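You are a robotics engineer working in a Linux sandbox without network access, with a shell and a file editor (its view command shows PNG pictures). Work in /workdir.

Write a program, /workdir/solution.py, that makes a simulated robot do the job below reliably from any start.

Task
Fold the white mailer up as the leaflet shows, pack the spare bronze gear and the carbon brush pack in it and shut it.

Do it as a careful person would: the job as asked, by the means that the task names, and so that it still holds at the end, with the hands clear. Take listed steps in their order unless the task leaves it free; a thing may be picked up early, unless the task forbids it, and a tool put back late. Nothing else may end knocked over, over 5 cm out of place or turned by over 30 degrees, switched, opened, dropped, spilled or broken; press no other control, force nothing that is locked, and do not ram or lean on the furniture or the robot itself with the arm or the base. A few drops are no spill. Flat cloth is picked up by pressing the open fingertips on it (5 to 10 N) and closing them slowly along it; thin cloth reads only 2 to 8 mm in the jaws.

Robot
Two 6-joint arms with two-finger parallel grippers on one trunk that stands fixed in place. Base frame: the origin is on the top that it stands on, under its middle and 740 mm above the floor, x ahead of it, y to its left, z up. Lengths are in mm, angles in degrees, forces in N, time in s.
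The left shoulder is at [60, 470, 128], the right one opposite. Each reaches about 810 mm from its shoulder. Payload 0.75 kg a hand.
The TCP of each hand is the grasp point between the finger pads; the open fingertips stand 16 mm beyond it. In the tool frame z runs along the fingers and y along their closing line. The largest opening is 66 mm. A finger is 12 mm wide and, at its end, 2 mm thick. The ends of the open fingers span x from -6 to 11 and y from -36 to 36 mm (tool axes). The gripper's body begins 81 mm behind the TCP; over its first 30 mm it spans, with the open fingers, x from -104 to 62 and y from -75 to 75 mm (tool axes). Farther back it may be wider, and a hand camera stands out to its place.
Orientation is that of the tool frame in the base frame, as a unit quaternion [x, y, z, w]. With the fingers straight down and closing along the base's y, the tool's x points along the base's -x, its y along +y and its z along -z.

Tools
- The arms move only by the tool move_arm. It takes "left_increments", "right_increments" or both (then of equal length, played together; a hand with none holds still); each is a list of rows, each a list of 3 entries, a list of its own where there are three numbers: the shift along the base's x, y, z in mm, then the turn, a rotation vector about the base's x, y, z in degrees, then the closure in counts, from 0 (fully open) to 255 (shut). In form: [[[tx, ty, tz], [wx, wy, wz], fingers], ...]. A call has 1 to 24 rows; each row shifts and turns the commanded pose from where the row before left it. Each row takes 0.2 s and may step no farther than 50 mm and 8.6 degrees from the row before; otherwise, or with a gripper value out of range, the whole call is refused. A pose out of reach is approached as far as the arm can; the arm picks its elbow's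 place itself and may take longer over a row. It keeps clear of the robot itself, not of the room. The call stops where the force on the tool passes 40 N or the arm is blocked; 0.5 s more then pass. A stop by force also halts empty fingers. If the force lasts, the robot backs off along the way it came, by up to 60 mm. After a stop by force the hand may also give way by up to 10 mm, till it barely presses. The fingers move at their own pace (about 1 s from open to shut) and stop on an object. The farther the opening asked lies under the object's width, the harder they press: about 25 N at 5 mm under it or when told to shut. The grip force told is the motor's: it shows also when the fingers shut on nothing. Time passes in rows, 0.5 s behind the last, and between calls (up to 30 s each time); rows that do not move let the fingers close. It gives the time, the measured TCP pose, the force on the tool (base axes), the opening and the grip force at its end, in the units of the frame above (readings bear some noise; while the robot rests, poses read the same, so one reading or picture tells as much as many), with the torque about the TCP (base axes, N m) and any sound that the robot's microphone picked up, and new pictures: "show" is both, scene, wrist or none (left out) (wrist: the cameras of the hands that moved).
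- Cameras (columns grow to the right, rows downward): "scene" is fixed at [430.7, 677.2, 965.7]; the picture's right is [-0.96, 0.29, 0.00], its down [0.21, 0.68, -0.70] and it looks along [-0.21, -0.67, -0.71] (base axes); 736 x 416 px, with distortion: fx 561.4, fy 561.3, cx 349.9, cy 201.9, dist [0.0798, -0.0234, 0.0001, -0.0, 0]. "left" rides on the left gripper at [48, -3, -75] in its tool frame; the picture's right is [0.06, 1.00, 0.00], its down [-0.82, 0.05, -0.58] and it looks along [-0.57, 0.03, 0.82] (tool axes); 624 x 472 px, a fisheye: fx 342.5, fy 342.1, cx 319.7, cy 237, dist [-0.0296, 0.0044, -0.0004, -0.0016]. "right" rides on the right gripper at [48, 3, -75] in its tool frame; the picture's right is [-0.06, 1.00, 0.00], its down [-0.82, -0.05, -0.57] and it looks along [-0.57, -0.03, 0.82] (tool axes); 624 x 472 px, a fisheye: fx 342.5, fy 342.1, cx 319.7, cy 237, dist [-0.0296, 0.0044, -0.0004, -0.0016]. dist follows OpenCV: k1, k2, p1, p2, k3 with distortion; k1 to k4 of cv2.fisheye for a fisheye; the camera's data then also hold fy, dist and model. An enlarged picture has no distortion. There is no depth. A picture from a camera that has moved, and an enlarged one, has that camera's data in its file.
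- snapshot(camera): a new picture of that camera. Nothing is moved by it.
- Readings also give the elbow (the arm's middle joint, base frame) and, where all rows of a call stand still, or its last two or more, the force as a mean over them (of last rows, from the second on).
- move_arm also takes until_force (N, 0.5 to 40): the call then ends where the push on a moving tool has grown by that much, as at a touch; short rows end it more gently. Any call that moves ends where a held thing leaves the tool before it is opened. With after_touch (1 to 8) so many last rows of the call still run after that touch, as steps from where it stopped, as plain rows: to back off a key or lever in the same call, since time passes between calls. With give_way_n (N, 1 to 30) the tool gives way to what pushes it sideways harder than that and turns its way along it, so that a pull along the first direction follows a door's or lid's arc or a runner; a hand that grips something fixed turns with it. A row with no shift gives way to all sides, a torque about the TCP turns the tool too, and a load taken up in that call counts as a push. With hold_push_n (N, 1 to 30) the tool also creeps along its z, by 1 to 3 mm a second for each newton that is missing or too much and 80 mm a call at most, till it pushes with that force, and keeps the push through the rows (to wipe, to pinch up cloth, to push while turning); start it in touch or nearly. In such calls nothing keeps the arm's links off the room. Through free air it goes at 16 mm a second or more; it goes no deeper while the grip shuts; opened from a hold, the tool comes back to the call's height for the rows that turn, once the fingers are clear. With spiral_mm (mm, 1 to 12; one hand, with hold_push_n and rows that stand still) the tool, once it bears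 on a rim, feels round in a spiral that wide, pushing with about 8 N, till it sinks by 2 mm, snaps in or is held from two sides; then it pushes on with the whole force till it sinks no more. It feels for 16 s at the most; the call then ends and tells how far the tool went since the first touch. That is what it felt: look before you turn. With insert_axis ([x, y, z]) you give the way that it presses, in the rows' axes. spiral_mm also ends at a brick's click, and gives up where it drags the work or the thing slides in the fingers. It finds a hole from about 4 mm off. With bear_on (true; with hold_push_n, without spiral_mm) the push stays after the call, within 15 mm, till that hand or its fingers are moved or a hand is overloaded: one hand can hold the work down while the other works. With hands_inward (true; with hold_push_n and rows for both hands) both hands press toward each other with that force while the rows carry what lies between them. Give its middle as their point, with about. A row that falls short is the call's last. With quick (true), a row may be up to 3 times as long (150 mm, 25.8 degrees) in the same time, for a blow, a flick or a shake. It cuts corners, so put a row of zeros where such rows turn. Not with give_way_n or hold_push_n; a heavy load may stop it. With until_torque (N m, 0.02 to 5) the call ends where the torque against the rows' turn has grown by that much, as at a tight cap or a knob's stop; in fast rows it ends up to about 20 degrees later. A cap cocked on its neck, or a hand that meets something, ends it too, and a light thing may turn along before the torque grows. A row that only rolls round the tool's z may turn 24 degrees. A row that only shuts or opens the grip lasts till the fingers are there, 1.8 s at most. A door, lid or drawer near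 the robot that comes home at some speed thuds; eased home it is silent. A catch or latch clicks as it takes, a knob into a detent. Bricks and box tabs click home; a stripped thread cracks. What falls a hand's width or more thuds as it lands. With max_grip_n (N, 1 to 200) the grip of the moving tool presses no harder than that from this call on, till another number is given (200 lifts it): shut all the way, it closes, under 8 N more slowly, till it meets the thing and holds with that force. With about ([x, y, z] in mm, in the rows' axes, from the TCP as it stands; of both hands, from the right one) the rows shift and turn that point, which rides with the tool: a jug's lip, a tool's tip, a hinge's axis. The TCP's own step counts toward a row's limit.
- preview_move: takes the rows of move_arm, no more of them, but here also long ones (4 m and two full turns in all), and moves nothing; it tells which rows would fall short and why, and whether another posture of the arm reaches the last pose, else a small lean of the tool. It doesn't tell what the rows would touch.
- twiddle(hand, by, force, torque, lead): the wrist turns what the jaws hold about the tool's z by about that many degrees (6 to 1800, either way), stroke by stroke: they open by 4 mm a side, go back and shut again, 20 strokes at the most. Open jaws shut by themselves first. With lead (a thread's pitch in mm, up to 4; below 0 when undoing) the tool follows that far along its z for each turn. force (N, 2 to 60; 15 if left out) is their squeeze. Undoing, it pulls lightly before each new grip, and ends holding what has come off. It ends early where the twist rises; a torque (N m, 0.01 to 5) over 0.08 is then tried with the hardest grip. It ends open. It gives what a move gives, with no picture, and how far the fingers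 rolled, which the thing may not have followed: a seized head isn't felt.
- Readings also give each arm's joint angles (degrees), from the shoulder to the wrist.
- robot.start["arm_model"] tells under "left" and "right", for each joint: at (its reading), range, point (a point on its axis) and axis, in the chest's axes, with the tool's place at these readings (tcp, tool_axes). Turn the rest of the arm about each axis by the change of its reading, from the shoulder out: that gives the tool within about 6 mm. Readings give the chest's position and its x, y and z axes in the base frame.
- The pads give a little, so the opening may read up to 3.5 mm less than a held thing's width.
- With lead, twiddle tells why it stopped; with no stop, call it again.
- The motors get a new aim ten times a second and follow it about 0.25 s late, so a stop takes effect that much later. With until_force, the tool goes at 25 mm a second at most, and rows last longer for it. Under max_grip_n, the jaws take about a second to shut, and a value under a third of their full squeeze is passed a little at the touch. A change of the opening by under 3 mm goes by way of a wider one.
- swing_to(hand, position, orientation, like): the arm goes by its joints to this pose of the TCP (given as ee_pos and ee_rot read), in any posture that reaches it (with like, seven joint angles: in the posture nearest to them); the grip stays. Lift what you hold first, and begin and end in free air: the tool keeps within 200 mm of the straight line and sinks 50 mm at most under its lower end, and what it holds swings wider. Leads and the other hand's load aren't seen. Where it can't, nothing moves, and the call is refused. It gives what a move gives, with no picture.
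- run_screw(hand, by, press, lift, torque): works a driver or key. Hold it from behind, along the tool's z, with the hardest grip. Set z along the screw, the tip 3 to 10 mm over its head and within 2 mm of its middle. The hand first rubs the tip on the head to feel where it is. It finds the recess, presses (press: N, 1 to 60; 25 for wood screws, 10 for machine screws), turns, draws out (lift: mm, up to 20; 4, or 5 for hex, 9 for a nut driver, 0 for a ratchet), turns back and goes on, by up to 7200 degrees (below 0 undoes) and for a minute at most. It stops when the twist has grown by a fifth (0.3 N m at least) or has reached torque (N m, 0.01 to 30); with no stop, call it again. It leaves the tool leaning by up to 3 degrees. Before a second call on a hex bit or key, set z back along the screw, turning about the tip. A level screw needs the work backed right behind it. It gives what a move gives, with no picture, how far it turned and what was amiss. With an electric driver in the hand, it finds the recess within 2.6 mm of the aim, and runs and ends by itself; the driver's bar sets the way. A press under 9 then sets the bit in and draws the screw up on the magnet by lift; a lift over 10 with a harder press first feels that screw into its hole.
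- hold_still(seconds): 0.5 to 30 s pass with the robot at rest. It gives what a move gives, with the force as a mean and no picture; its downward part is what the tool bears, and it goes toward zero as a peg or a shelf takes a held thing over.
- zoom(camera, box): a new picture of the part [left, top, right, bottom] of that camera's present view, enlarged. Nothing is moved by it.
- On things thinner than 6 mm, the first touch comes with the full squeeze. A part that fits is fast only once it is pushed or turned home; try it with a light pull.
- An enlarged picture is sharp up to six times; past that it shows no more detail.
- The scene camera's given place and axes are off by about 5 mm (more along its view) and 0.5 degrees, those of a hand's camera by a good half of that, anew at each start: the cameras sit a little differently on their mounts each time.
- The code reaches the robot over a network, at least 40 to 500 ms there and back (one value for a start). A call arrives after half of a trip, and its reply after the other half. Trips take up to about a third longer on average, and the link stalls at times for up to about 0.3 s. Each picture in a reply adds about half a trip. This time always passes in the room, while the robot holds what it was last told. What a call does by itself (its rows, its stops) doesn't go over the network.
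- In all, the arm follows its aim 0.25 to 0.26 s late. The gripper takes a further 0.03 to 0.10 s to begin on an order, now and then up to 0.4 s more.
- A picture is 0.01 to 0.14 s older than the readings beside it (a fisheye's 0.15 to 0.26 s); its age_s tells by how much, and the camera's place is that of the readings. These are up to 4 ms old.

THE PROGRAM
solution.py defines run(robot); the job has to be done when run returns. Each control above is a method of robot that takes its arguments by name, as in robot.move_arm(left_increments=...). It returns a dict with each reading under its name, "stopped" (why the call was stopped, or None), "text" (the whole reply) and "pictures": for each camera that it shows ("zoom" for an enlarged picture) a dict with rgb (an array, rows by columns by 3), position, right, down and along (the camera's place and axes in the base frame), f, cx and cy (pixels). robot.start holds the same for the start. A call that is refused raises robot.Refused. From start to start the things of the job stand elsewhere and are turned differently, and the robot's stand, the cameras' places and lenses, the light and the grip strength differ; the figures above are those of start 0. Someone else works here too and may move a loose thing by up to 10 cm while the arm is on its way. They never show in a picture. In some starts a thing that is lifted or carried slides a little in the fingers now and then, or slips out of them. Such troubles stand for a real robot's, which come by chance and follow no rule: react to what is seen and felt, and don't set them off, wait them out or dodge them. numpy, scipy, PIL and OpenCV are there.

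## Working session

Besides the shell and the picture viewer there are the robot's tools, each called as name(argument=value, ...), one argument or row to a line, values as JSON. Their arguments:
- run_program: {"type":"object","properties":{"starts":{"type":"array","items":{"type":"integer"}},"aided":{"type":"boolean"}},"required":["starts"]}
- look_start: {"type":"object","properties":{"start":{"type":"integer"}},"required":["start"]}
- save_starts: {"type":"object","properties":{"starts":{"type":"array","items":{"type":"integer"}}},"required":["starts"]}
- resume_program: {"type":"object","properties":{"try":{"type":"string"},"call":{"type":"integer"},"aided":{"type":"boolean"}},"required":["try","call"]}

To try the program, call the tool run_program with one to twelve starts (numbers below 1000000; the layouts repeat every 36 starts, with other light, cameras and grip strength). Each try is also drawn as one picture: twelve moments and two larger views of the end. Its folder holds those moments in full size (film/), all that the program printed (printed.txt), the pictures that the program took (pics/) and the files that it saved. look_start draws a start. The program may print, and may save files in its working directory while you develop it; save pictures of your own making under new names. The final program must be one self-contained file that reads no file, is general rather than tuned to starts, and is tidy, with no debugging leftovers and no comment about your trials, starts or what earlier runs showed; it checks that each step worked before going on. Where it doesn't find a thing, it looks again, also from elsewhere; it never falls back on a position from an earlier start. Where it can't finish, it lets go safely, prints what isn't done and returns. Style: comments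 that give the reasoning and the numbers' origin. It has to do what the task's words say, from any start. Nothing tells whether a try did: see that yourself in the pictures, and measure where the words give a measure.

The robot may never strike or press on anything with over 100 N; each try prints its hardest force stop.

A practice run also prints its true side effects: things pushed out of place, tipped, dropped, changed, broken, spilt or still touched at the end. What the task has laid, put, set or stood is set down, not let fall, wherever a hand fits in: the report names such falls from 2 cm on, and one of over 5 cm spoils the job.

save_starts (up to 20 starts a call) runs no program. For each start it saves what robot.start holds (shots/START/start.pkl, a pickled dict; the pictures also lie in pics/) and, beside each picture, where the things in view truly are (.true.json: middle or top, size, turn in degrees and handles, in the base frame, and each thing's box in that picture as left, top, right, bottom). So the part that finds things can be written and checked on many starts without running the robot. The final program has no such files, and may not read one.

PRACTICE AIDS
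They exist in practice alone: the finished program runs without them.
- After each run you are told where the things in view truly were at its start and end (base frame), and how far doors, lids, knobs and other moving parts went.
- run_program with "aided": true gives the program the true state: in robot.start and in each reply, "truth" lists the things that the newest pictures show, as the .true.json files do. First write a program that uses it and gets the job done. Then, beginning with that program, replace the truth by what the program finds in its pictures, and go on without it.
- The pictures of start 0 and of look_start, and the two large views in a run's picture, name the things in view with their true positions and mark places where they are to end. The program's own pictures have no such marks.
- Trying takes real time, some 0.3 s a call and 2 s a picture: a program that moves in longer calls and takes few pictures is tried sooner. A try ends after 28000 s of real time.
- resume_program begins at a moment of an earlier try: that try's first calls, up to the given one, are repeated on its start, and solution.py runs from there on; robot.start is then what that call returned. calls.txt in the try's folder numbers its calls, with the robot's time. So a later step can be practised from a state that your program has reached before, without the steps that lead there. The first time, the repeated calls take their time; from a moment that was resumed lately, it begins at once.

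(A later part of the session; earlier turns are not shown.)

run_program(
  starts=[144,145,146,149,151,152,153,156,158,160,164,177],
  aided=true,
)

```text
start 144: the program ran to its end; ended at 723 s after 334 calls; force stops 1, the hardest at 40 N; side effects: none; picture: runs/080_start144/film.png
truly, at the start (base frame, mm): white mailer middle [238.0, -30.0, 2.0], turned 102.0 degrees; spare bronze gear middle [14.0, -265.0, 8.0], turned -96.0 degrees; white mailer inside top [234.0, -31.0, 3.0], turned 102.0 degrees; carbon brush pack middle [133.0, -237.0, 9.0], turned 85.0 degrees; white mailer front wall middle [314.0, -14.0, 2.0], turned to 0.0 degrees (shut 90.0, open 0.0); white mailer right front ear middle [293.0, 85.0, 2.0], turned to -0.0 degrees (shut 90.0, open 0.0); white mailer left front ear middle [334.0, -114.0, 2.0], turned to -0.0 degrees (shut 90.0, open 0.0); white mailer right outer wall middle [216.0, 80.0, 2.0], turned to -0.0 degrees (shut 90.0, open 0.0); white mailer left outer wall middle [261.0, -140.0, 2.0], turned to -0.0 degrees (shut 90.0, open 0.0); white mailer back wall middle [162.0, -46.0, 2.0], turned to -0.0 degrees (shut 90.0, open 0.0); white mailer right wall top middle [209.0, 112.0, 2.0], turned to -0.0 degrees (shut 90.0, open 0.0); white mailer left wall top middle [267.0, -172.0, 2.0], turned to -0.0 degrees (shut 90.0, open 0.0); white mailer right back ear middle [143.0, 54.0, 2.0], turned to 0.0 degrees (shut 90.0, open 0.0); white mailer left back ear middle [184.0, -144.0, 2.0], turned to 0.0 degrees (shut 90.0, open 0.0); white mailer right inner wall middle [203.0, 143.0, 2.0], turned to -0.0 degrees (shut 90.0, open 0.0); white mailer left inner wall middle [274.0, -203.0, 2.0], turned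 to -0.0 degrees (shut 90.0, open 0.0)
truly, at the end (base frame, mm): white mailer middle [225.0, 101.0, 2.0], turned 74.0 degrees; spare bronze gear middle [182.0, -39.0, 8.0], turned 133.0 degrees; white mailer inside top [221.0, 102.0, 3.0], turned 74.0 degrees; carbon brush pack middle [241.0, -338.0, 9.0], turned 31.0 degrees; white mailer right lid wing middle [198.0, 205.0, 106.0], turned to 0.2 degrees (shut 90.0, open 0.0); white mailer left lid wing middle [173.0, 41.0, 110.0], turned to 88.9 degrees (shut 90.0, open 0.0); white mailer left wall top middle [203.0, 24.0, 59.0], turned to 94.4 degrees (shut 90.0, open 0.0); white mailer right wall top middle [247.0, 178.0, 60.0], turned to 85.6 degrees (shut 90.0, open 0.0); white mailer tuck flap middle [161.0, 119.0, 178.0], turned to 0.0 degrees (shut 90.0, open 0.0); white mailer left outer wall middle [202.0, 21.0, 31.0], turned to 89.5 degrees (shut 90.0, open 0.0); white mailer left front ear middle [232.0, 16.0, 31.0], turned to 89.4 degrees (shut 90.0, open 0.0); white mailer left inner wall middle [204.0, 27.0, 31.0], turned to 84.9 degrees (shut 90.0, open 0.0); white mailer left back ear middle [177.0, 31.0, 29.0], turned to 89.4 degrees (shut 90.0, open 0.0); white mailer right outer wall middle [248.0, 181.0, 31.0], turned to 89.5 degrees (shut 90.0, open 0.0); white mailer right inner wall middle [246.0, 174.0, 32.0], turned to 93.6 degrees (shut 90.0, open 0.0); white mailer right front ear middle [276.0, 170.0, 31.0], turned to 89.4 degrees (shut 90.0, open 0.0)
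truly, parts that move: white mailer front wall turns from 90 (shut) to 0 (open) degrees: 0 at the start, 0 to 146.9 on the way, 85.2 at the end; white mailer right front ear turns from 90 (shut) to 0 (open) degrees: -0 at the start, -24.7 to 172 on the way, 89.4 at the end; white mailer left front ear turns from 90 (shut) to 0 (open) degrees: -0 at the start, -24.7 to 172 on the way, 89.4 at the end; white mailer right outer wall turns from 90 (shut) to 0 (open) degrees: -0 at the start, -3.2 to 90.2 on the way, 89.5 at the end; white mailer left outer wall turns from 90 (shut) to 0 (open) degrees: -0 at the start, -0.1 to 90.4 on the way, 89.5 at the end; white mailer back wall turns from 90 (shut) to 0 (open) degrees: -0 at the start, -0.1 to 146.2 on the way, 91.3 at the end; white mailer right wall top turns from 90 (shut) to 0 (open) degrees: -0 at the start, -1.1 to 113 on the way, 85.6 at the end; white mailer left wall top turns from 90 (shut) to 0 (open) degrees: -0 at the start, -0.2 to 109.4 on the way, 94.4 at the end
the gear: stopped in row 4 (right hand): the force on the tool passed its limit at 40 N (the readings are from after the stop); the commanded pose is now the measured one
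Stopped: the right hand cannot reach [264.  61. 100.]. Not done: pack the gear and the brush pack; shut the lid

start 145: the program ran to its end; ended at 807 s after 387 calls; force stops 0; side effects: none; picture: runs/080_start145/film.png
truly, at the start (base frame, mm): white mailer middle [179.0, 40.0, 2.0], turned 121.0 degrees; spare bronze gear middle [158.0, -294.0, 8.0], turned -13.0 degrees; white mailer inside top [176.0, 38.0, 3.0], turned 121.0 degrees; carbon brush pack middle [75.0, -135.0, 12.0], turned 38.0 degrees; white mailer left front ear middle [297.0, -7.0, 2.0], turned to -0.0 degrees (shut 90.0, open 0.0); white mailer left outer wall middle [237.0, -56.0, 2.0], turned to 0.0 degrees (shut 90.0, open 0.0); white mailer left wall top middle [254.0, -84.0, 2.0], turned to 0.0 degrees (shut 90.0, open 0.0); white mailer left inner wall middle [270.0, -111.0, 2.0], turned to 0.0 degrees (shut 90.0, open 0.0); white mailer front wall middle [246.0, 81.0, 2.0], turned to -0.0 degrees (shut 90.0, open 0.0); white mailer left back ear middle [166.0, -86.0, 2.0], turned to 0.0 degrees (shut 90.0, open 0.0); white mailer back wall middle [112.0, 0.0, 2.0], turned to -0.0 degrees (shut 90.0, open 0.0); white mailer right front ear middle [192.0, 167.0, 2.0], turned to -0.0 degrees (shut 90.0, open 0.0); white mailer left lid wing middle [95.0, -119.0, 2.0], turned to -0.0 degrees (shut 90.0, open 0.0); white mailer right outer wall middle [121.0, 137.0, 2.0], turned to -0.0 degrees (shut 90.0, open 0.0); white mailer lid middle [47.0, -39.0, 2.0], turned to -0.0 degrees (shut 90.0, open 0.0); white mailer right back ear middle [61.0, 88.0, 2.0], turned to 0.0 degrees (shut 90.0, open 0.0)
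truly, at the end (base frame, mm): white mailer middle [228.0, 8.0, 2.0], turned 91.0 degrees; white mailer left wall top middle [230.0, -73.0, 59.0], turned to 94.4 degrees (shut 90.0, open 0.0); white mailer right wall top middle [227.0, 88.0, 59.0], turned to 95.5 degrees (shut 90.0, open 0.0); white mailer left outer wall middle [230.0, -76.0, 31.0], turned to 89.5 degrees (shut 90.0, open 0.0); white mailer left front ear middle [259.0, -72.0, 30.0], turned to 89.4 degrees (shut 90.0, open 0.0); white mailer right outer wall middle [227.0, 91.0, 31.0], turned to 89.5 degrees (shut 90.0, open 0.0); white mailer right front ear middle [257.0, 88.0, 30.0], turned to 89.4 degrees (shut 90.0, open 0.0); white mailer left inner wall middle [230.0, -69.0, 31.0], turned to 84.9 degrees (shut 90.0, open 0.0); white mailer left lid wing middle [228.0, -60.0, 37.0], turned to 103.0 degrees (shut 90.0, open 0.0); white mailer right lid wing middle [226.0, 77.0, 36.0], turned to 95.6 degrees (shut 90.0, open 0.0); white mailer right inner wall middle [227.0, 84.0, 31.0], turned to 83.7 degrees (shut 90.0, open 0.0); white mailer lid middle [228.0, 8.0, 57.0], turned to 91.4 degrees (shut 90.0, open 0.0); white mailer tuck flap middle [275.0, 8.0, 29.0], turned to 88.0 degrees (shut 90.0, open 0.0); white mailer front wall middle [279.0, 8.0, 30.0], turned to 86.1 degrees (shut 90.0, open 0.0); white mailer back wall middle [180.0, 7.0, 31.0], turned to 91.3 degrees (shut 90.0, open 0.0)
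truly, parts that move: white mailer left front ear turns from 90 (shut) to 0 (open) degrees: -0 at the start, -24.2 to 172 on the way, 89.4 at the end; white mailer left outer wall turns from 90 (shut) to 0 (open) degrees: 0 at the start, -0.1 to 90.5 on the way, 89.5 at the end; white mailer left wall top turns from 90 (shut) to 0 (open) degrees: 0 at the start, -0.2 to 111.4 on the way, 94.4 at the end; white mailer left inner wall turns from 90 (shut) to 0 (open) degrees: 0 at the start, -31.8 to 100.6 on the way, 84.9 at the end; white mailer front wall turns from 90 (shut) to 0 (open) degrees: -0 at the start, -0 to 146.7 on the way, 86.1 at the end; white mailer left back ear turns from 90 (shut) to 0 (open) degrees: 0 at the start, -14.9 to 167.6 on the way, 89.4 at the end; white mailer back wall turns from 90 (shut) to 0 (open) degrees: -0 at the start, -0 to 145.2 on the way, 91.3 at the end; white mailer right front ear turns from 90 (shut) to 0 (open) degrees: -0 at the start, -24.2 to 172 on the way, 89.4 at the end
Stopped: the lid has not worked. Not done: shut the lid

start 146: the program ran to its end; ended at 776 s after 379 calls; force stops 0; side effects: none; picture: runs/080_start146/film.png
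truly, at the start (base frame, mm): white mailer middle [201.0, 163.0, 2.0], turned 60.0 degrees; spare bronze gear middle [39.0, -128.0, 8.0], turned 49.0 degrees; white mailer inside top [197.0, 165.0, 3.0], turned 60.0 degrees; carbon brush pack middle [169.0, -112.0, 9.0], turned 91.0 degrees; white mailer left front ear middle [217.0, 37.0, 2.0], turned to -0.0 degrees (shut 90.0, open 0.0); white mailer front wall middle [268.0, 124.0, 2.0], turned to 0.0 degrees (shut 90.0, open 0.0); white mailer left outer wall middle [145.0, 65.0, 2.0], turned to -0.0 degrees (shut 90.0, open 0.0); white mailer left wall top middle [129.0, 37.0, 2.0], turned to -0.0 degrees (shut 90.0, open 0.0); white mailer left inner wall middle [113.0, 10.0, 2.0], turned to -0.0 degrees (shut 90.0, open 0.0); white mailer right outer wall middle [257.0, 260.0, 2.0], turned to -0.0 degrees (shut 90.0, open 0.0); white mailer right front ear middle [318.0, 212.0, 2.0], turned to -0.0 degrees (shut 90.0, open 0.0); white mailer right wall top middle [273.0, 288.0, 2.0], turned to -0.0 degrees (shut 90.0, open 0.0); white mailer right inner wall middle [289.0, 315.0, 2.0], turned to -0.0 degrees (shut 90.0, open 0.0); white mailer right back ear middle [185.0, 288.0, 2.0], turned to 0.0 degrees (shut 90.0, open 0.0); white mailer back wall middle [133.0, 202.0, 2.0], turned to -0.0 degrees (shut 90.0, open 0.0); white mailer right lid wing middle [113.0, 320.0, 2.0], turned to 0.0 degrees (shut 90.0, open 0.0)
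truly, at the end (base frame, mm): white mailer middle [223.0, 2.0, 1.0], turned 95.0 degrees; white mailer right wall top middle [216.0, 82.0, 59.0], turned to 90.1 degrees (shut 90.0, open 0.0); white mailer left wall top middle [229.0, -78.0, 59.0], turned to 94.7 degrees (shut 90.0, open 0.0); white mailer right outer wall middle [216.0, 85.0, 31.0], turned to 89.5 degrees (shut 90.0, open 0.0); white mailer right front ear middle [246.0, 84.0, 31.0], turned to 89.4 degrees (shut 90.0, open 0.0); white mailer left outer wall middle [229.0, -81.0, 31.0], turned to 89.5 degrees (shut 90.0, open 0.0); white mailer right inner wall middle [216.0, 78.0, 31.0], turned to 89.1 degrees (shut 90.0, open 0.0); white mailer right lid wing middle [216.0, 72.0, 36.0], turned to 94.8 degrees (shut 90.0, open 0.0); white mailer left inner wall middle [229.0, -74.0, 31.0], turned to 84.6 degrees (shut 90.0, open 0.0); white mailer left front ear middle [259.0, -75.0, 31.0], turned to 89.4 degrees (shut 90.0, open 0.0); white mailer left lid wing middle [227.0, -65.0, 37.0], turned to 103.0 degrees (shut 90.0, open 0.0); white mailer lid middle [222.0, 2.0, 57.0], turned to 91.3 degrees (shut 90.0, open 0.0); white mailer tuck flap middle [269.0, 6.0, 30.0], turned to 88.1 degrees (shut 90.0, open 0.0); white mailer front wall middle [274.0, 6.0, 30.0], turned to 85.0 degrees (shut 90.0, open 0.0); white mailer back wall middle [174.0, -2.0, 31.0], turned to 91.3 degrees (shut 90.0, open 0.0)
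truly, parts that move: white mailer left front ear turns from 90 (shut) to 0 (open) degrees: -0 at the start, -20.8 to 172 on the way, 89.4 at the end; white mailer front wall turns from 90 (shut) to 0 (open) degrees: 0 at the start, 0 to 145 on the way, 85 at the end; white mailer left outer wall turns from 90 (shut) to 0 (open) degrees: -0 at the start, -0.1 to 90.5 on the way, 89.5 at the end; white mailer left wall top turns from 90 (shut) to 0 (open) degrees: -0 at the start, -0.3 to 113.4 on the way, 94.7 at the end; white mailer left inner wall turns from 90 (shut) to 0 (open) degrees: -0 at the start, -30.1 to 101 on the way, 84.6 at the end; white mailer right outer wall turns from 90 (shut) to 0 (open) degrees: -0 at the start, -4.1 to 90.5 on the way, 89.5 at the end; white mailer right front ear turns from 90 (shut) to 0 (open) degrees: -0 at the start, -20.8 to 172 on the way, 89.4 at the end; white mailer right wall top turns from 90 (shut) to 0 (open) degrees: -0 at the start, -0.4 to 115.1 on the way, 90.1 at the end
The mailer is folded, packed and shut.

start 149: the program ran to its end; ended at 720 s after 357 calls; force stops 1, the hardest at 40 N; side effects: none; picture: runs/080_start149/film.png
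truly, at the start (base frame, mm): white mailer middle [221.0, 126.0, 2.0], turned 103.0 degrees; spare bronze gear middle [156.0, -218.0, 8.0], turned -158.0 degrees; white mailer inside top [217.0, 125.0, 3.0], turned 103.0 degrees; carbon brush pack middle [37.0, -128.0, 9.0], turned -50.0 degrees; white mailer front wall middle [296.0, 144.0, 2.0], turned to 0.0 degrees (shut 90.0, open 0.0); white mailer right front ear middle [272.0, 242.0, 2.0], turned to -0.0 degrees (shut 90.0, open 0.0); white mailer left front ear middle [318.0, 45.0, 2.0], turned to -0.0 degrees (shut 90.0, open 0.0); white mailer right outer wall middle [195.0, 236.0, 2.0], turned to -0.0 degrees (shut 90.0, open 0.0); white mailer left inner wall middle [261.0, -45.0, 2.0], turned to -0.0 degrees (shut 90.0, open 0.0); white mailer right wall top middle [187.0, 267.0, 2.0], turned to -0.0 degrees (shut 90.0, open 0.0); white mailer left wall top middle [254.0, -15.0, 2.0], turned to -0.0 degrees (shut 90.0, open 0.0); white mailer right inner wall middle [180.0, 298.0, 2.0], turned to -0.0 degrees (shut 90.0, open 0.0); white mailer left outer wall middle [246.0, 17.0, 2.0], turned to -0.0 degrees (shut 90.0, open 0.0); white mailer back wall middle [145.0, 108.0, 2.0], turned to -0.0 degrees (shut 90.0, open 0.0); white mailer right back ear middle [123.0, 207.0, 2.0], turned to 0.0 degrees (shut 90.0, open 0.0); white mailer left back ear middle [169.0, 10.0, 2.0], turned to 0.0 degrees (shut 90.0, open 0.0)
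truly, at the end (base frame, mm): white mailer middle [228.0, 37.0, 2.0], turned 88.0 degrees; spare bronze gear middle [275.0, -203.0, 8.0], turned 82.0 degrees; white mailer inside top [224.0, 37.0, 3.0], turned 88.0 degrees; carbon brush pack middle [167.0, -318.0, 9.0], turned 51.0 degrees; white mailer right lid wing middle [169.0, 132.0, 106.0], turned to -0.1 degrees (shut 90.0, open 0.0); white mailer left lid wing middle [182.0, -43.0, 109.0], turned to 64.3 degrees (shut 90.0, open 0.0); white mailer right wall top middle [230.0, 117.0, 60.0], turned to 80.3 degrees (shut 90.0, open 0.0); white mailer left wall top middle [225.0, -44.0, 59.0], turned to 94.9 degrees (shut 90.0, open 0.0); white mailer right front ear middle [261.0, 116.0, 31.0], turned to 89.4 degrees (shut 90.0, open 0.0); white mailer right outer wall middle [231.0, 120.0, 31.0], turned to 89.5 degrees (shut 90.0, open 0.0); white mailer right inner wall middle [230.0, 113.0, 33.0], turned to 98.9 degrees (shut 90.0, open 0.0); white mailer left outer wall middle [225.0, -47.0, 31.0], turned to 89.5 degrees (shut 90.0, open 0.0); white mailer left inner wall middle [225.0, -40.0, 31.0], turned to 84.3 degrees (shut 90.0, open 0.0); white mailer right back ear middle [200.0, 118.0, 31.0], turned to 89.4 degrees (shut 90.0, open 0.0); white mailer left back ear middle [195.0, -43.0, 31.0], turned to 89.4 degrees (shut 90.0, open 0.0); white mailer tuck flap middle [154.0, 39.0, 178.0], turned to 0.2 degrees (shut 90.0, open 0.0)
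truly, parts that move: white mailer front wall turns from 90 (shut) to 0 (open) degrees: 0 at the start, 0 to 144.7 on the way, 85 at the end; white mailer right front ear turns from 90 (shut) to 0 (open) degrees: -0 at the start, -23.1 to 172 on the way, 89.4 at the end; white mailer left front ear turns from 90 (shut) to 0 (open) degrees: -0 at the start, -20 to 172 on the way, 89.4 at the end; white mailer right outer wall turns from 90 (shut) to 0 (open) degrees: -0 at the start, -0.1 to 90.5 on the way, 89.5 at the end; white mailer left inner wall turns from 90 (shut) to 0 (open) degrees: -0 at the start, -21.7 to 104.9 on the way, 84.3 at the end; white mailer right wall top turns from 90 (shut) to 0 (open) degrees: -0 at the start, -0.4 to 114.7 on the way, 80.3 at the end; white mailer left wall top turns from 90 (shut) to 0 (open) degrees: -0 at the start, -0.1 to 114.2 on the way, 94.9 at the end; white mailer right inner wall turns from 90 (shut) to 0 (open) degrees: -0 at the start, -36.1 to 100.2 on the way, 98.9 at the end
the right side wall: stopped in row 3 (right hand): the force on the tool passed its limit at 40 N (the readings are from after the stop); the commanded pose is now the measured one
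the gear: the right hand cannot reach [233.  72.  90.]
the gear: the right hand cannot reach [254.  60.  90.]
Stopped: the mailer is not to be seen. Not done: pack the gear and the brush pack; shut the lid

start 151: the program ran to its end; ended at 568 s after 289 calls; force stops 1, the hardest at 40 N; side effects: none; picture: runs/080_start151/film.png
truly, at the start (base frame, mm): white mailer middle [178.0, 26.0, 2.0], turned 103.0 degrees; spare bronze gear middle [100.0, -226.0, 8.0], turned 54.0 degrees; white mailer inside top [174.0, 25.0, 3.0], turned 103.0 degrees; carbon brush pack middle [-4.0, -201.0, 9.0], turned -104.0 degrees; white mailer right front ear middle [230.0, 142.0, 2.0], turned to -0.0 degrees (shut 90.0, open 0.0); white mailer right inner wall middle [138.0, 198.0, 2.0], turned to -0.0 degrees (shut 90.0, open 0.0); white mailer left inner wall middle [219.0, -146.0, 2.0], turned to -0.0 degrees (shut 90.0, open 0.0); white mailer right wall top middle [145.0, 167.0, 2.0], turned to -0.0 degrees (shut 90.0, open 0.0)
truly, at the end (base frame, mm): white mailer middle [237.0, 44.0, 2.0], turned 100.0 degrees; spare bronze gear middle [255.0, -332.0, 8.0], turned -9.0 degrees; white mailer inside top [233.0, 43.0, 3.0], turned 100.0 degrees; carbon brush pack middle [170.0, -315.0, 9.0], turned -39.0 degrees; white mailer left inner wall middle [258.0, -83.0, 67.0], turned to 2.9 degrees (shut 90.0, open 0.0); white mailer left lid wing middle [190.0, -52.0, 107.0], turned to 45.7 degrees (shut 90.0, open 0.0); white mailer left wall top middle [259.0, -87.0, 36.0], turned to 62.0 degrees (shut 90.0, open 0.0); white mailer right lid wing middle [146.0, 123.0, 103.0], turned to -0.7 degrees (shut 90.0, open 0.0); white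 mailer right inner wall middle [208.0, 218.0, 3.0], turned to 0.1 degrees (shut 90.0, open 0.0); white mailer right front ear middle [262.0, 132.0, 35.0], turned to 81.2 degrees (shut 90.0, open 0.0); white mailer right wall top middle [213.0, 187.0, 2.0], turned to 0.5 degrees (shut 90.0, open 0.0); white mailer left front ear middle [289.0, -30.0, 35.0], turned to 86.6 degrees (shut 90.0, open 0.0); white mailer left outer wall middle [255.0, -63.0, 17.0], turned to 31.6 degrees (shut 90.0, open 0.0); white mailer right back ear middle [188.0, 120.0, 33.0], turned to 79.9 degrees (shut 90.0, open 0.0); white mailer left back ear middle [216.0, -42.0, 33.0], turned to 86.6 degrees (shut 90.0, open 0.0); white mailer right outer wall middle [218.0, 155.0, 2.0], turned to 0.7 degrees (shut 90.0, open 0.0)
truly, parts that move: white mailer right front ear turns from 90 (shut) to 0 (open) degrees: -0 at the start, -25.8 to 172 on the way, 81.2 at the end; white mailer right inner wall turns from 90 (shut) to 0 (open) degrees: -0 at the start, -0 to 0.5 on the way, 0.1 at the end; white mailer left inner wall turns from 90 (shut) to 0 (open) degrees: -0 at the start, -12.4 to 47.9 on the way, 2.9 at the end; white mailer right wall top turns from 90 (shut) to 0 (open) degrees: -0 at the start, -0.3 to 0.6 on the way, 0.5 at the end; white mailer left wall top turns from 90 (shut) to 0 (open) degrees: -0 at the start, -0.2 to 114.9 on the way, 62 at the end; white mailer right outer wall turns from 90 (shut) to 0 (open) degrees: -0 at the start, -0.5 to 4.5 on the way, 0.7 at the end; white mailer left outer wall turns from 90 (shut) to 0 (open) degrees: -0 at the start, -0.1 to 69.2 on the way, 31.6 at the end; white mailer left back ear turns from 90 (shut) to 0 (open)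 degrees: 0 at the start, -15.5 to 170.1 on the way, 86.6 at the end
the right side wall: stopped in row 3 (right hand): the force on the tool passed its limit at 40 N (the readings are from after the stop); the commanded pose is now the measured one
the right side wall: the mailer is not to be seen
Stopped: the right side wall has not worked. Not done: roll the side walls over; pack the gear and the brush pack; shut the lid

start 152: the program ran to its end; ended at 756 s after 354 calls; force stops 0; side effects: none; picture: runs/080_start152/film.png
truly, at the start (base frame, mm): white mailer middle [148.0, -18.0, 2.0], turned 98.0 degrees; spare bronze gear middle [59.0, -282.0, 8.0], turned -42.0 degrees; white mailer inside top [145.0, -19.0, 3.0], turned 98.0 degrees; carbon brush pack middle [236.0, -334.0, 9.0], turned 26.0 degrees; white mailer front wall middle [225.0, -8.0, 2.0], turned to 0.0 degrees (shut 90.0, open 0.0); white mailer left front ear middle [238.0, -108.0, 2.0], turned to -0.0 degrees (shut 90.0, open 0.0); white mailer right front ear middle [210.0, 93.0, 2.0], turned to -0.0 degrees (shut 90.0, open 0.0); white mailer left outer wall middle [164.0, -130.0, 2.0], turned to -0.0 degrees (shut 90.0, open 0.0); white mailer right outer wall middle [133.0, 93.0, 2.0], turned to -0.0 degrees (shut 90.0, open 0.0); white mailer left wall top middle [168.0, -162.0, 2.0], turned to -0.0 degrees (shut 90.0, open 0.0); white mailer right wall top middle [129.0, 125.0, 2.0], turned to -0.0 degrees (shut 90.0, open 0.0); white mailer back wall middle [71.0, -29.0, 2.0], turned to -0.0 degrees (shut 90.0, open 0.0); white mailer left inner wall middle [173.0, -193.0, 2.0], turned to -0.0 degrees (shut 90.0, open 0.0); white mailer right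 inner wall middle [124.0, 157.0, 2.0], turned to -0.0 degrees (shut 90.0, open 0.0); white mailer left back ear middle [87.0, -129.0, 2.0], turned to 0.0 degrees (shut 90.0, open 0.0); white mailer right back ear middle [59.0, 72.0, 2.0], turned to 0.0 degrees (shut 90.0, open 0.0)
truly, at the end (base frame, mm): white mailer middle [215.0, 9.0, 2.0], turned 91.0 degrees; carbon brush pack middle [220.0, -20.0, 11.0], turned 1.0 degrees; white mailer right wall top middle [213.0, 89.0, 59.0], turned to 95.4 degrees (shut 90.0, open 0.0); white mailer left wall top middle [217.0, -71.0, 59.0], turned to 94.6 degrees (shut 90.0, open 0.0); white mailer right outer wall middle [213.0, 92.0, 31.0], turned to 89.5 degrees (shut 90.0, open 0.0); white mailer right front ear middle [243.0, 90.0, 31.0], turned to 89.4 degrees (shut 90.0, open 0.0); white mailer right lid wing middle [212.0, 79.0, 36.0], turned to 95.0 degrees (shut 90.0, open 0.0); white mailer right inner wall middle [213.0, 85.0, 31.0], turned to 83.9 degrees (shut 90.0, open 0.0); white mailer left outer wall middle [217.0, -75.0, 31.0], turned to 89.5 degrees (shut 90.0, open 0.0); white mailer left front ear middle [247.0, -71.0, 31.0], turned to 89.4 degrees (shut 90.0, open 0.0); white mailer left inner wall middle [216.0, -67.0, 31.0], turned to 84.6 degrees (shut 90.0, open 0.0); white mailer left lid wing middle [215.0, -58.0, 37.0], turned to 103.0 degrees (shut 90.0, open 0.0); white mailer lid middle [215.0, 9.0, 57.0], turned to 91.4 degrees (shut 90.0, open 0.0); white mailer tuck flap middle [261.0, 10.0, 30.0], turned to 88.0 degrees (shut 90.0, open 0.0); white mailer front wall middle [266.0, 10.0, 30.0], turned to 85.1 degrees (shut 90.0, open 0.0); white mailer back wall middle [166.0,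 8.0, 31.0], turned to 91.3 degrees (shut 90.0, open 0.0)
truly, parts that move: white mailer front wall turns from 90 (shut) to 0 (open) degrees: 0 at the start, 0 to 146.2 on the way, 85.1 at the end; white mailer left front ear turns from 90 (shut) to 0 (open) degrees: -0 at the start, -23.7 to 172 on the way, 89.4 at the end; white mailer right front ear turns from 90 (shut) to 0 (open) degrees: -0 at the start, -23.7 to 172 on the way, 89.4 at the end; white mailer left outer wall turns from 90 (shut) to 0 (open) degrees: -0 at the start, -0.1 to 90.4 on the way, 89.5 at the end; white mailer right outer wall turns from 90 (shut) to 0 (open) degrees: -0 at the start, -1.5 to 90.4 on the way, 89.5 at the end; white mailer left wall top turns from 90 (shut) to 0 (open) degrees: -0 at the start, -0.4 to 107.8 on the way, 94.6 at the end; white mailer right wall top turns from 90 (shut) to 0 (open) degrees: -0 at the start, -0.6 to 126.2 on the way, 95.4 at the end; white mailer back wall turns from 90 (shut) to 0 (open) degrees: -0 at the start, -0 to 145.5 on the way, 91.3 at the end
The mailer is folded, packed and shut.

start 153: the program ran to its end; ended at 746 s after 390 calls; force stops 0; side effects: none; picture: runs/080_start153/film.png
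truly, at the start (base frame, mm): white mailer middle [265.0, 104.0, 2.0], turned 69.0 degrees; spare bronze gear middle [68.0, -198.0, 8.0], turned 114.0 degrees; white mailer inside top [261.0, 105.0, 3.0], turned 69.0 degrees; carbon brush pack middle [339.0, -214.0, 9.0], turned 145.0 degrees; white mailer front wall middle [338.0, 76.0, 2.0], turned to 0.0 degrees (shut 90.0, open 0.0); white mailer left inner wall middle [203.0, -61.0, 2.0], turned to -0.0 degrees (shut 90.0, open 0.0); white mailer right front ear middle [373.0, 171.0, 2.0], turned to -0.0 degrees (shut 90.0, open 0.0); white mailer left wall top middle [214.0, -32.0, 2.0], turned to -0.0 degrees (shut 90.0, open 0.0); white mailer left front ear middle [301.0, -18.0, 2.0], turned to -0.0 degrees (shut 90.0, open 0.0); white mailer left outer wall middle [225.0, -1.0, 2.0], turned to -0.0 degrees (shut 90.0, open 0.0); white mailer right outer wall middle [305.0, 209.0, 2.0], turned to -0.0 degrees (shut 90.0, open 0.0); white mailer back wall middle [192.0, 132.0, 2.0], turned to -0.0 degrees (shut 90.0, open 0.0); white mailer right wall top middle [316.0, 239.0, 2.0], turned to -0.0 degrees (shut 90.0, open 0.0); white mailer right back ear middle [229.0, 226.0, 2.0], turned to 0.0 degrees (shut 90.0, open 0.0); white mailer right inner wall middle [328.0, 269.0, 2.0], turned to -0.0 degrees (shut 90.0, open 0.0); white mailer left back ear middle [158.0, 36.0, 2.0], turned to 0.0 degrees (shut 90.0, open 0.0)
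truly, at the end (base frame, mm): white mailer middle [211.0, 4.0, 1.0], turned 90.0 degrees; carbon brush pack middle [215.0, -25.0, 11.0], turned -178.0 degrees; white mailer right wall top middle [210.0, 85.0, 59.0], turned to 90.3 degrees (shut 90.0, open 0.0); white mailer left wall top middle [212.0, -76.0, 59.0], turned to 94.3 degrees (shut 90.0, open 0.0); white mailer right outer wall middle [210.0, 88.0, 31.0], turned to 89.5 degrees (shut 90.0, open 0.0); white mailer left outer wall middle [212.0, -79.0, 31.0], turned to 89.5 degrees (shut 90.0, open 0.0); white mailer right inner wall middle [211.0, 81.0, 31.0], turned to 89.0 degrees (shut 90.0, open 0.0); white mailer right lid wing middle [209.0, 75.0, 36.0], turned to 94.6 degrees (shut 90.0, open 0.0); white mailer left front ear middle [242.0, -76.0, 31.0], turned to 89.4 degrees (shut 90.0, open 0.0); white mailer left inner wall middle [212.0, -72.0, 31.0], turned to 85.0 degrees (shut 90.0, open 0.0); white mailer left lid wing middle [210.0, -63.0, 37.0], turned to 102.9 degrees (shut 90.0, open 0.0); white mailer lid middle [211.0, 4.0, 57.0], turned to 91.4 degrees (shut 90.0, open 0.0); white mailer tuck flap middle [258.0, 5.0, 29.0], turned to 88.0 degrees (shut 90.0, open 0.0); white mailer front wall middle [263.0, 5.0, 30.0], turned to 84.7 degrees (shut 90.0, open 0.0); white mailer back wall middle [163.0, 4.0, 31.0], turned to 91.3 degrees (shut 90.0, open 0.0); leaflet middle [-172.0, 110.0, 133.0], turned 87.0 degrees
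truly, parts that move: white mailer front wall turns from 90 (shut) to 0 (open) degrees: 0 at the start, 0 to 144.7 on the way, 84.7 at the end; white mailer left inner wall turns from 90 (shut) to 0 (open) degrees: -0 at the start, -45.6 to 106.3 on the way, 85 at the end; white mailer right front ear turns from 90 (shut) to 0 (open) degrees: -0 at the start, -19.5 to 172 on the way, 89.4 at the end; white mailer left wall top turns from 90 (shut) to 0 (open) degrees: -0 at the start, -0.2 to 123.4 on the way, 94.3 at the end; white mailer left front ear turns from 90 (shut) to 0 (open) degrees: -0 at the start, -19.5 to 172 on the way, 89.4 at the end; white mailer left outer wall turns from 90 (shut) to 0 (open) degrees: -0 at the start, -0.1 to 90.5 on the way, 89.5 at the end; white mailer right outer wall turns from 90 (shut) to 0 (open) degrees: -0 at the start, -0.1 to 90.5 on the way, 89.5 at the end; white mailer back wall turns from 90 (shut) to 0 (open) degrees: -0 at the start, -0 to 144.6 on the way, 91.3 at the end
The mailer is folded, packed and shut.

start 156: the program ran to its end; ended at 697 s after 379 calls; force stops 0; side effects: none; picture: runs/080_start156/film.png
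truly, at the start (base frame, mm): white mailer middle [189.0, 21.0, 2.0], turned 116.0 degrees; spare bronze gear middle [177.0, -223.0, 8.0], turned -77.0 degrees; white mailer inside top [186.0, 19.0, 3.0], turned 116.0 degrees; carbon brush pack middle [80.0, -225.0, 9.0], turned 59.0 degrees; white mailer left inner wall middle [265.0, -138.0, 2.0], turned to -0.0 degrees (shut 90.0, open 0.0); white mailer left wall top middle [252.0, -110.0, 2.0], turned to -0.0 degrees (shut 90.0, open 0.0); white mailer left outer wall middle [238.0, -81.0, 2.0], turned to -0.0 degrees (shut 90.0, open 0.0)
truly, at the end (base frame, mm): white mailer middle [232.0, 3.0, 2.0], turned 90.0 degrees; carbon brush pack middle [236.0, -26.0, 11.0], turned 0.0 degrees; white mailer right wall top middle [232.0, 83.0, 59.0], turned to 95.3 degrees (shut 90.0, open 0.0); white mailer left wall top middle [232.0, -77.0, 59.0], turned to 94.9 degrees (shut 90.0, open 0.0); white mailer right outer wall middle [232.0, 87.0, 31.0], turned to 89.5 degrees (shut 90.0, open 0.0); white mailer right lid wing middle [231.0, 74.0, 36.0], turned to 92.7 degrees (shut 90.0, open 0.0); white mailer right front ear middle [262.0, 83.0, 31.0], turned to 89.4 degrees (shut 90.0, open 0.0); white mailer right inner wall middle [232.0, 80.0, 31.0], turned to 84.0 degrees (shut 90.0, open 0.0); white mailer left outer wall middle [232.0, -80.0, 31.0], turned to 89.5 degrees (shut 90.0, open 0.0); white mailer left front ear middle [262.0, -77.0, 31.0], turned to 89.4 degrees (shut 90.0, open 0.0); white mailer left inner wall middle [232.0, -73.0, 31.0], turned to 84.4 degrees (shut 90.0, open 0.0); white mailer left lid wing middle [231.0, -64.0, 37.0], turned to 102.8 degrees (shut 90.0, open 0.0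); white mailer lid middle [232.0, 3.0, 57.0], turned to 91.4 degrees (shut 90.0, open 0.0); white mailer back wall middle [184.0, 3.0, 31.0], turned to 91.3 degrees (shut 90.0, open 0.0); white mailer tuck flap middle [278.0, 3.0, 30.0], turned to 88.1 degrees (shut 90.0, open 0.0); white mailer front wall middle [283.0, 3.0, 30.0], turned to 85.1 degrees (shut 90.0, open 0.0)
truly, parts that move: white mailer left inner wall turns from 90 (shut) to 0 (open) degrees: -0 at the start, -48.9 to 99.4 on the way, 84.4 at the end; white mailer left wall top turns from 90 (shut) to 0 (open) degrees: -0 at the start, -0.2 to 127.4 on the way, 94.9 at the end; white mailer left outer wall turns from 90 (shut) to 0 (open) degrees: -0 at the start, -0.1 to 90.4 on the way, 89.5 at the end; white mailer right front ear turns from 90 (shut) to 0 (open) degrees: -0 at the start, -20.5 to 172 on the way, 89.4 at the end; white mailer right inner wall turns from 90 (shut) to 0 (open) degrees: -0 at the start, -39.2 to 99.6 on the way, 84 at the end; white mailer right wall top turns from 90 (shut) to 0 (open) degrees: -0 at the start, -0.4 to 115.8 on the way, 95.3 at the end; white mailer right outer wall turns from 90 (shut) to 0 (open) degrees: -0 at the start, -4.1 to 90.5 on the way, 89.5 at the end; white mailer left back ear turns from 90 (shut) to 0 (open) degrees: 0 at the start, -15.9 to 166.6 on the way, 89.4 at the end
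The mailer is folded, packed and shut.

start 158: the program ran to its end; ended at 598 s after 246 calls; force stops 2, the hardest at 40 N; side effects: none; picture: runs/080_start158/film.png
truly, at the start (base frame, mm): white mailer middle [162.0, 7.0, 2.0], turned 62.0 degrees; spare bronze gear middle [83.0, -320.0, 8.0], turned -109.0 degrees; white mailer inside top [158.0, 9.0, 3.0], turned 62.0 degrees; carbon brush pack middle [230.0, -427.0, 9.0], turned -132.0 degrees; white mailer right inner wall middle [244.0, 163.0, 2.0], turned to -0.0 degrees (shut 90.0, open 0.0)
truly, at the end (base frame, mm): white mailer middle [245.0, 65.0, 2.0], turned 115.0 degrees; spare bronze gear middle [83.0, -320.0, 8.0], turned -109.0 degrees; white mailer inside top [241.0, 63.0, 3.0], turned 115.0 degrees; white mailer left lid wing middle [225.0, -39.0, 108.0], turned to 48.6 degrees (shut 90.0, open 0.0); white mailer left inner wall middle [297.0, -47.0, 69.0], turned to 2.6 degrees (shut 90.0, open 0.0); white mailer left wall top middle [300.0, -53.0, 38.0], turned to 65.6 degrees (shut 90.0, open 0.0); white mailer right lid wing middle [135.0, 116.0, 103.0], turned to -0.4 degrees (shut 90.0, open 0.0); white mailer right inner wall middle [170.0, 225.0, 2.0], turned to 0.1 degrees (shut 90.0, open 0.0); white mailer right front ear middle [242.0, 152.0, 33.0], turned to 89.4 degrees (shut 90.0, open 0.0); white mailer right wall top middle [183.0, 196.0, 2.0], turned to 0.6 degrees (shut 90.0, open 0.0); white mailer left back ear middle [247.0, -24.0, 33.0], turned to 85.8 degrees (shut 90.0, open 0.0); white mailer left outer wall middle [290.0, -32.0, 18.0], turned to 34.6 degrees (shut 90.0, open 0.0); white mailer right outer wall middle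 [197.0, 167.0, 2.0], turned to 0.3 degrees (shut 90.0, open 0.0); white mailer right back ear middle [179.0, 124.0, 33.0], turned to 86.6 degrees (shut 90.0, open 0.0); white mailer tuck flap middle [156.0, 23.0, 173.0], turned to 0.9 degrees (shut 90.0, open 0.0); white mailer left front ear middle [310.0, 7.0, 33.0], turned to 89.4 degrees (shut 90.0, open 0.0)
truly, parts that move: white mailer right inner wall turns from 90 (shut) to 0 (open) degrees: -0 at the start, -0 to 1.1 on the way, 0.1 at the end; white mailer right wall top turns from 90 (shut) to 0 (open) degrees: -0 at the start, -0.3 to 0.7 on the way, 0.6 at the end; white mailer right back ear turns from 90 (shut) to 0 (open) degrees: 0 at the start, -14.2 to 166.2 on the way, 86.6 at the end; white mailer left front ear turns from 90 (shut) to 0 (open) degrees: -0 at the start, -20 to 172 on the way, 89.4 at the end; white mailer right outer wall turns from 90 (shut) to 0 (open) degrees: -0 at the start, -1.4 to 4.1 on the way, 0.3 at the end; white mailer right lid wing turns from 90 (shut) to 0 (open) degrees: 0 at the start, -0.4 to 0.2 on the way, -0.4 at the end; white mailer left inner wall turns from 90 (shut) to 0 (open) degrees: -0 at the start, -17.8 to 40.1 on the way, 2.6 at the end; white mailer left wall top turns from 90 (shut) to 0 (open) degrees: -0 at the start, -0.1 to 118.2 on the way, 65.6 at the end
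the right side wall: stopped in row 3 (right hand): the force on the tool passed its limit at 40 N (the readings are from after the stop); the commanded pose is now the measured one
the right side wall: stopped in row 3 (right hand): the force on the tool passed its limit at 40 N (the readings are from after the stop); the commanded pose is now the measured one
Stopped: the right side wall has not worked. Not done: roll the side walls over; pack the gear and the brush pack; shut the lid

start 160: the program ran to its end; ended at 628 s after 271 calls; force stops 0; side effects: none; picture: runs/080_start160/film.png
truly, at the start (base frame, mm): white mailer middle [189.0, 172.0, 2.0], turned 128.0 degrees; spare bronze gear middle [22.0, -104.0, 8.0], turned -8.0 degrees; white mailer inside top [186.0, 170.0, 3.0], turned 128.0 degrees; carbon brush pack middle [236.0, -234.0, 9.0], turned -130.0 degrees; white mailer left inner wall middle [297.0, 33.0, 2.0], turned to -0.0 degrees (shut 90.0, open 0.0); white mailer left wall top middle [278.0, 58.0, 2.0], turned to -0.0 degrees (shut 90.0, open 0.0); white mailer left back ear middle [191.0, 45.0, 2.0], turned to 0.0 degrees (shut 90.0, open 0.0); white mailer left outer wall middle [258.0, 83.0, 2.0], turned to -0.0 degrees (shut 90.0, open 0.0); white mailer front wall middle [251.0, 220.0, 2.0], turned to 0.0 degrees (shut 90.0, open 0.0); white mailer left lid wing middle [124.0, 4.0, 2.0], turned to 0.0 degrees (shut 90.0, open 0.0); white mailer left front ear middle [312.0, 139.0, 2.0], turned to -0.0 degrees (shut 90.0, open 0.0); white mailer right front ear middle [188.0, 299.0, 2.0], turned to -0.0 degrees (shut 90.0, open 0.0); white mailer back wall middle [127.0, 124.0, 2.0], turned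 to -0.0 degrees (shut 90.0, open 0.0); white mailer lid middle [67.0, 78.0, 2.0], turned to -0.0 degrees (shut 90.0, open 0.0); white mailer right outer wall middle [120.0, 261.0, 2.0], turned to -0.0 degrees (shut 90.0, open 0.0); white mailer right wall top middle [101.0, 287.0, 2.0], turned to -0.0 degrees (shut 90.0, open 0.0)
truly, at the end (base frame, mm): white mailer middle [221.0, 25.0, 2.0], turned 88.0 degrees; spare bronze gear middle [245.0, -335.0, 8.0], turned 52.0 degrees; white mailer inside top [217.0, 25.0, 3.0], turned 88.0 degrees; carbon brush pack middle [161.0, -318.0, 9.0], turned -131.0 degrees; white mailer left inner wall middle [218.0, -108.0, 49.0], turned to 3.6 degrees (shut 90.0, open 0.0); white mailer right lid wing middle [158.0, 120.0, 106.0], turned to -1.1 degrees (shut 90.0, open 0.0); white mailer left lid wing middle [157.0, -66.0, 106.0], turned to 10.8 degrees (shut 90.0, open 0.0); white mailer left wall top middle [218.0, -114.0, 18.0], turned to 86.2 degrees (shut 90.0, open 0.0); white mailer right inner wall middle [226.0, 201.0, 3.0], turned to 0.0 degrees (shut 90.0, open 0.0); white mailer right wall top middle [225.0, 170.0, 3.0], turned to 0.7 degrees (shut 90.0, open 0.0); white mailer right front ear middle [258.0, 106.0, 33.0], turned to 83.7 degrees (shut 90.0, open 0.0); white mailer left front ear middle [253.0, -56.0, 33.0], turned to 90.0 degrees (shut 90.0, open 0.0); white mailer right back ear middle [191.0, 107.0, 32.0], turned to 85.6 degrees (shut 90.0, open 0.0); white mailer left outer wall middle [218.0, -87.0, 8.0], turned to 12.8 degrees (shut 90.0, open 0.0); white mailer right outer wall middle [224.0, 138.0, 2.0], turned to 0.9 degrees (shut 90.0, open 0.0); white mailer left back ear middle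 [187.0, -54.0, 32.0], turned to 88.6 degrees (shut 90.0, open 0.0)
truly, parts that move: white mailer left inner wall turns from 90 (shut) to 0 (open) degrees: -0 at the start, -24.6 to 54.8 on the way, 3.6 at the end; white mailer left wall top turns from 90 (shut) to 0 (open) degrees: -0 at the start, -0.2 to 148.9 on the way, 86.2 at the end; white mailer left back ear turns from 90 (shut) to 0 (open) degrees: 0 at the start, -16.9 to 170.4 on the way, 88.6 at the end; white mailer left outer wall turns from 90 (shut) to 0 (open) degrees: -0 at the start, -0.1 to 48.3 on the way, 12.8 at the end; white mailer front wall turns from 90 (shut) to 0 (open) degrees: 0 at the start, -0.1 to 146.4 on the way, 78.2 at the end; white mailer left lid wing turns from 90 (shut) to 0 (open) degrees: 0 at the start, -8.5 to 58.9 on the way, 10.8 at the end; white mailer left front ear turns from 90 (shut) to 0 (open) degrees: -0 at the start, -24.4 to 172 on the way, 90 at the end; white mailer right front ear turns from 90 (shut) to 0 (open) degrees: -0 at the start, -24.4 to 172 on the way, 83.7 at the end
the front wall: a pose was out of reach
Stopped: the right side wall has not worked. Not done: roll the side walls over; pack the gear and the brush pack; shut the lid

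start 164: the program ran to its end; ended at 147 s after 83 calls; force stops 0; side effects: none; picture: runs/080_start164/film.png
truly, at the start (base frame, mm): white mailer middle [188.0, 96.0, 2.0], turned 69.0 degrees; spare bronze gear middle [117.0, -208.0, 8.0], turned -133.0 degrees; white mailer inside top [184.0, 97.0, 3.0], turned 69.0 degrees; carbon brush pack middle [-2.0, -127.0, 9.0], turned -162.0 degrees; white mailer right front ear middle [296.0, 162.0, 2.0], turned to -0.0 degrees (shut 90.0, open 0.0); white mailer front wall middle [260.0, 67.0, 2.0], turned to 0.0 degrees (shut 90.0, open 0.0); white mailer right outer wall middle [229.0, 200.0, 2.0], turned to -0.0 degrees (shut 90.0, open 0.0); white mailer right wall top middle [241.0, 230.0, 2.0], turned to -0.0 degrees (shut 90.0, open 0.0); white mailer left front ear middle [222.0, -27.0, 2.0], turned to -0.0 degrees (shut 90.0, open 0.0); white mailer right inner wall middle [252.0, 260.0, 2.0], turned to -0.0 degrees (shut 90.0, open 0.0); white mailer right back ear middle [153.0, 218.0, 2.0], turned to 0.0 degrees (shut 90.0, open 0.0); white mailer left outer wall middle [147.0, -9.0, 2.0], turned to -0.0 degrees (shut 90.0, open 0.0); white mailer back wall middle [115.0, 124.0, 2.0], turned to -0.0 degrees (shut 90.0, open 0.0); white mailer left wall top middle [135.0, -39.0, 2.0], turned to -0.0 degrees (shut 90.0, open 0.0); white mailer left back ear middle [80.0, 29.0, 2.0], turned to 0.0 degrees (shut 90.0, open 0.0); white mailer left inner wall middle [124.0, -69.0, 2.0], turned to -0.0 degrees (shut 90.0, open 0.0)
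truly, at the end (base frame, mm): white mailer middle [188.0, 96.0, 2.0], turned 69.0 degrees; spare bronze gear middle [253.0, -334.0, 8.0], turned -172.0 degrees; white mailer inside top [184.0, 97.0, 3.0], turned 69.0 degrees; carbon brush pack middle [-2.0, -127.0, 9.0], turned -162.0 degrees; white mailer right inner wall middle [252.0, 260.0, 2.0], turned to -0.0 degrees (shut 90.0, open 0.0); white mailer left inner wall middle [124.0, -69.0, 2.0], turned to -0.0 degrees (shut 90.0, open 0.0); white mailer right wall top middle [241.0, 230.0, 2.0], turned to -0.0 degrees (shut 90.0, open 0.0); white mailer left wall top middle [135.0, -39.0, 2.0], turned to -0.0 degrees (shut 90.0, open 0.0); white mailer right back ear middle [153.0, 218.0, 2.0], turned to 0.0 degrees (shut 90.0, open 0.0); white mailer left front ear middle [222.0, -27.0, 2.0], turned to -0.0 degrees (shut 90.0, open 0.0); white mailer right outer wall middle [229.0, 200.0, 2.0], turned to -0.0 degrees (shut 90.0, open 0.0); white mailer left outer wall middle [147.0, -9.0, 2.0], turned to -0.0 degrees (shut 90.0, open 0.0); white mailer right lid wing middle [78.0, 238.0, 2.0], turned to 0.0 degrees (shut 90.0, open 0.0); white mailer right front ear middle [296.0, 162.0, 2.0], turned to -0.0 degrees (shut 90.0, open 0.0); white mailer left back ear middle [80.0, 29.0, 2.0], turned to 0.0 degrees (shut 90.0, open 0.0); white mailer back wall middle [115.0, 124.0, 2.0], turned to -0.0 degrees (shut 90.0, open 0.0)
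truly, parts that move: white mailer right front ear turns from 90 (shut) to 0 (open) degrees: -0 at the start, -0 to -0 on the way, -0 at the end; white mailer front wall turns from 90 (shut) to 0 (open) degrees: 0 at the start, 0 to 0 on the way, 0 at the end; white mailer right outer wall turns from 90 (shut) to 0 (open) degrees: -0 at the start, -0 to -0 on the way, -0 at the end; white mailer right wall top turns from 90 (shut) to 0 (open) degrees: -0 at the start, -0 to -0 on the way, -0 at the end; white mailer left front ear turns from 90 (shut) to 0 (open) degrees: -0 at the start, -0 to -0 on the way, -0 at the end; white mailer right inner wall turns from 90 (shut) to 0 (open) degrees: -0 at the start, -0 to -0 on the way, -0 at the end; white mailer right back ear turns from 90 (shut) to 0 (open) degrees: 0 at the start, 0 to 0 on the way, 0 at the end; white mailer left outer wall turns from 90 (shut) to 0 (open) degrees: -0 at the start, -0 to -0 on the way, -0 at the end
making room: a pose was out of reach
making room: a pose was out of reach
Stopped: making room has not worked. Not done: find the things; raise the front and back wall; fold the ears in; roll the side walls over; pack the gear and the brush pack; shut the lid

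start 177: the program ran to its end; ended at 491 s after 242 calls; force stops 1, the hardest at 40 N; side effects: none; picture: runs/080_start177/film.png
truly, at the start (base frame, mm): white mailer middle [195.0, 60.0, 2.0], turned 93.0 degrees; spare bronze gear middle [37.0, -129.0, 8.0], turned -55.0 degrees; white mailer inside top [191.0, 60.0, 3.0], turned 93.0 degrees; carbon brush pack middle [96.0, -293.0, 9.0], turned -30.0 degrees; white mailer front wall middle [273.0, 64.0, 2.0], turned to 0.0 degrees (shut 90.0, open 0.0); white mailer left front ear middle [276.0, -37.0, 2.0], turned to -0.0 degrees (shut 90.0, open 0.0); white mailer right front ear middle [267.0, 165.0, 2.0], turned to -0.0 degrees (shut 90.0, open 0.0); white mailer left outer wall middle [200.0, -52.0, 2.0], turned to -0.0 degrees (shut 90.0, open 0.0); white mailer left wall top middle [202.0, -85.0, 2.0], turned to -0.0 degrees (shut 90.0, open 0.0); white mailer right outer wall middle [190.0, 172.0, 2.0], turned to -0.0 degrees (shut 90.0, open 0.0); white mailer left inner wall middle [203.0, -116.0, 2.0], turned to -0.0 degrees (shut 90.0, open 0.0); white mailer right wall top middle [188.0, 205.0, 2.0], turned to -0.0 degrees (shut 90.0, open 0.0); white mailer back wall middle [117.0, 56.0, 2.0], turned to -0.0 degrees (shut 90.0, open 0.0); white mailer left back ear middle [123.0, -45.0, 2.0], turned to 0.0 degrees (shut 90.0, open 0.0); white mailer right inner wall middle [187.0, 236.0, 2.0], turned to -0.0 degrees (shut 90.0, open 0.0); white mailer right back ear middle [114.0, 157.0, 2.0], turned to 0.0 degrees (shut 90.0, open 0.0)
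truly, at the end (base frame, mm): white mailer middle [229.0, 38.0, 2.0], turned 101.0 degrees; spare bronze gear middle [248.0, -335.0, 8.0], turned -95.0 degrees; white mailer inside top [225.0, 38.0, 3.0], turned 101.0 degrees; carbon brush pack middle [96.0, -293.0, 9.0], turned -30.0 degrees; white mailer left inner wall middle [253.0, -89.0, 67.0], turned to 9.6 degrees (shut 90.0, open 0.0); white mailer right lid wing middle [137.0, 116.0, 103.0], turned to 0.1 degrees (shut 90.0, open 0.0); white mailer left lid wing middle [184.0, -58.0, 108.0], turned to 45.9 degrees (shut 90.0, open 0.0); white mailer left wall top middle [254.0, -92.0, 36.0], turned to 55.9 degrees (shut 90.0, open 0.0); white mailer right inner wall middle [197.0, 212.0, 3.0], turned to 0.0 degrees (shut 90.0, open 0.0); white mailer left front ear middle [287.0, -35.0, 36.0], turned to 83.5 degrees (shut 90.0, open 0.0); white mailer left outer wall middle [249.0, -68.0, 17.0], turned to 31.8 degrees (shut 90.0, open 0.0); white mailer right wall top middle [203.0, 181.0, 2.0], turned to 0.8 degrees (shut 90.0, open 0.0); white mailer right back ear middle [180.0, 113.0, 33.0], turned to 82.9 degrees (shut 90.0, open 0.0); white mailer right front ear middle [257.0, 126.0, 36.0], turned to 88.1 degrees (shut 90.0, open 0.0); white mailer left back ear middle [210.0, -48.0, 33.0], turned to 85.5 degrees (shut 90.0, open 0.0); white mailer right outer wall middle [209.0, 149.0, 2.0], turned to 0.6 degrees (shut 90.0, open 0.0)
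truly, parts that move: white mailer front wall turns from 90 (shut) to 0 (open) degrees: 0 at the start, 0 to 145.8 on the way, 61.6 at the end; white mailer left front ear turns from 90 (shut) to 0 (open) degrees: -0 at the start, -22.7 to 172 on the way, 83.5 at the end; white mailer right front ear turns from 90 (shut) to 0 (open) degrees: -0 at the start, -22.7 to 172 on the way, 88.1 at the end; white mailer left outer wall turns from 90 (shut) to 0 (open) degrees: -0 at the start, -0.1 to 72.9 on the way, 31.8 at the end; white mailer left wall top turns from 90 (shut) to 0 (open) degrees: -0 at the start, -0.2 to 104 on the way, 55.9 at the end; white mailer right outer wall turns from 90 (shut) to 0 (open) degrees: -0 at the start, -0.5 to 4.2 on the way, 0.6 at the end; white mailer left inner wall turns from 90 (shut) to 0 (open) degrees: -0 at the start, -5.5 to 47.1 on the way, 9.6 at the end; white mailer right wall top turns from 90 (shut) to 0 (open) degrees: -0 at the start, -0.5 to 0.9 on the way, 0.8 at the end
the right side wall: stopped in row 2 (right hand): the force on the tool passed its limit at 40 N (the readings are from after the stop); the commanded pose is now the measured one
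the right side wall: a finger has slipped off its ear
Stopped: the right side wall has not worked. Not done: roll the side walls over; pack the gear and the brush pack; shut the lid
```

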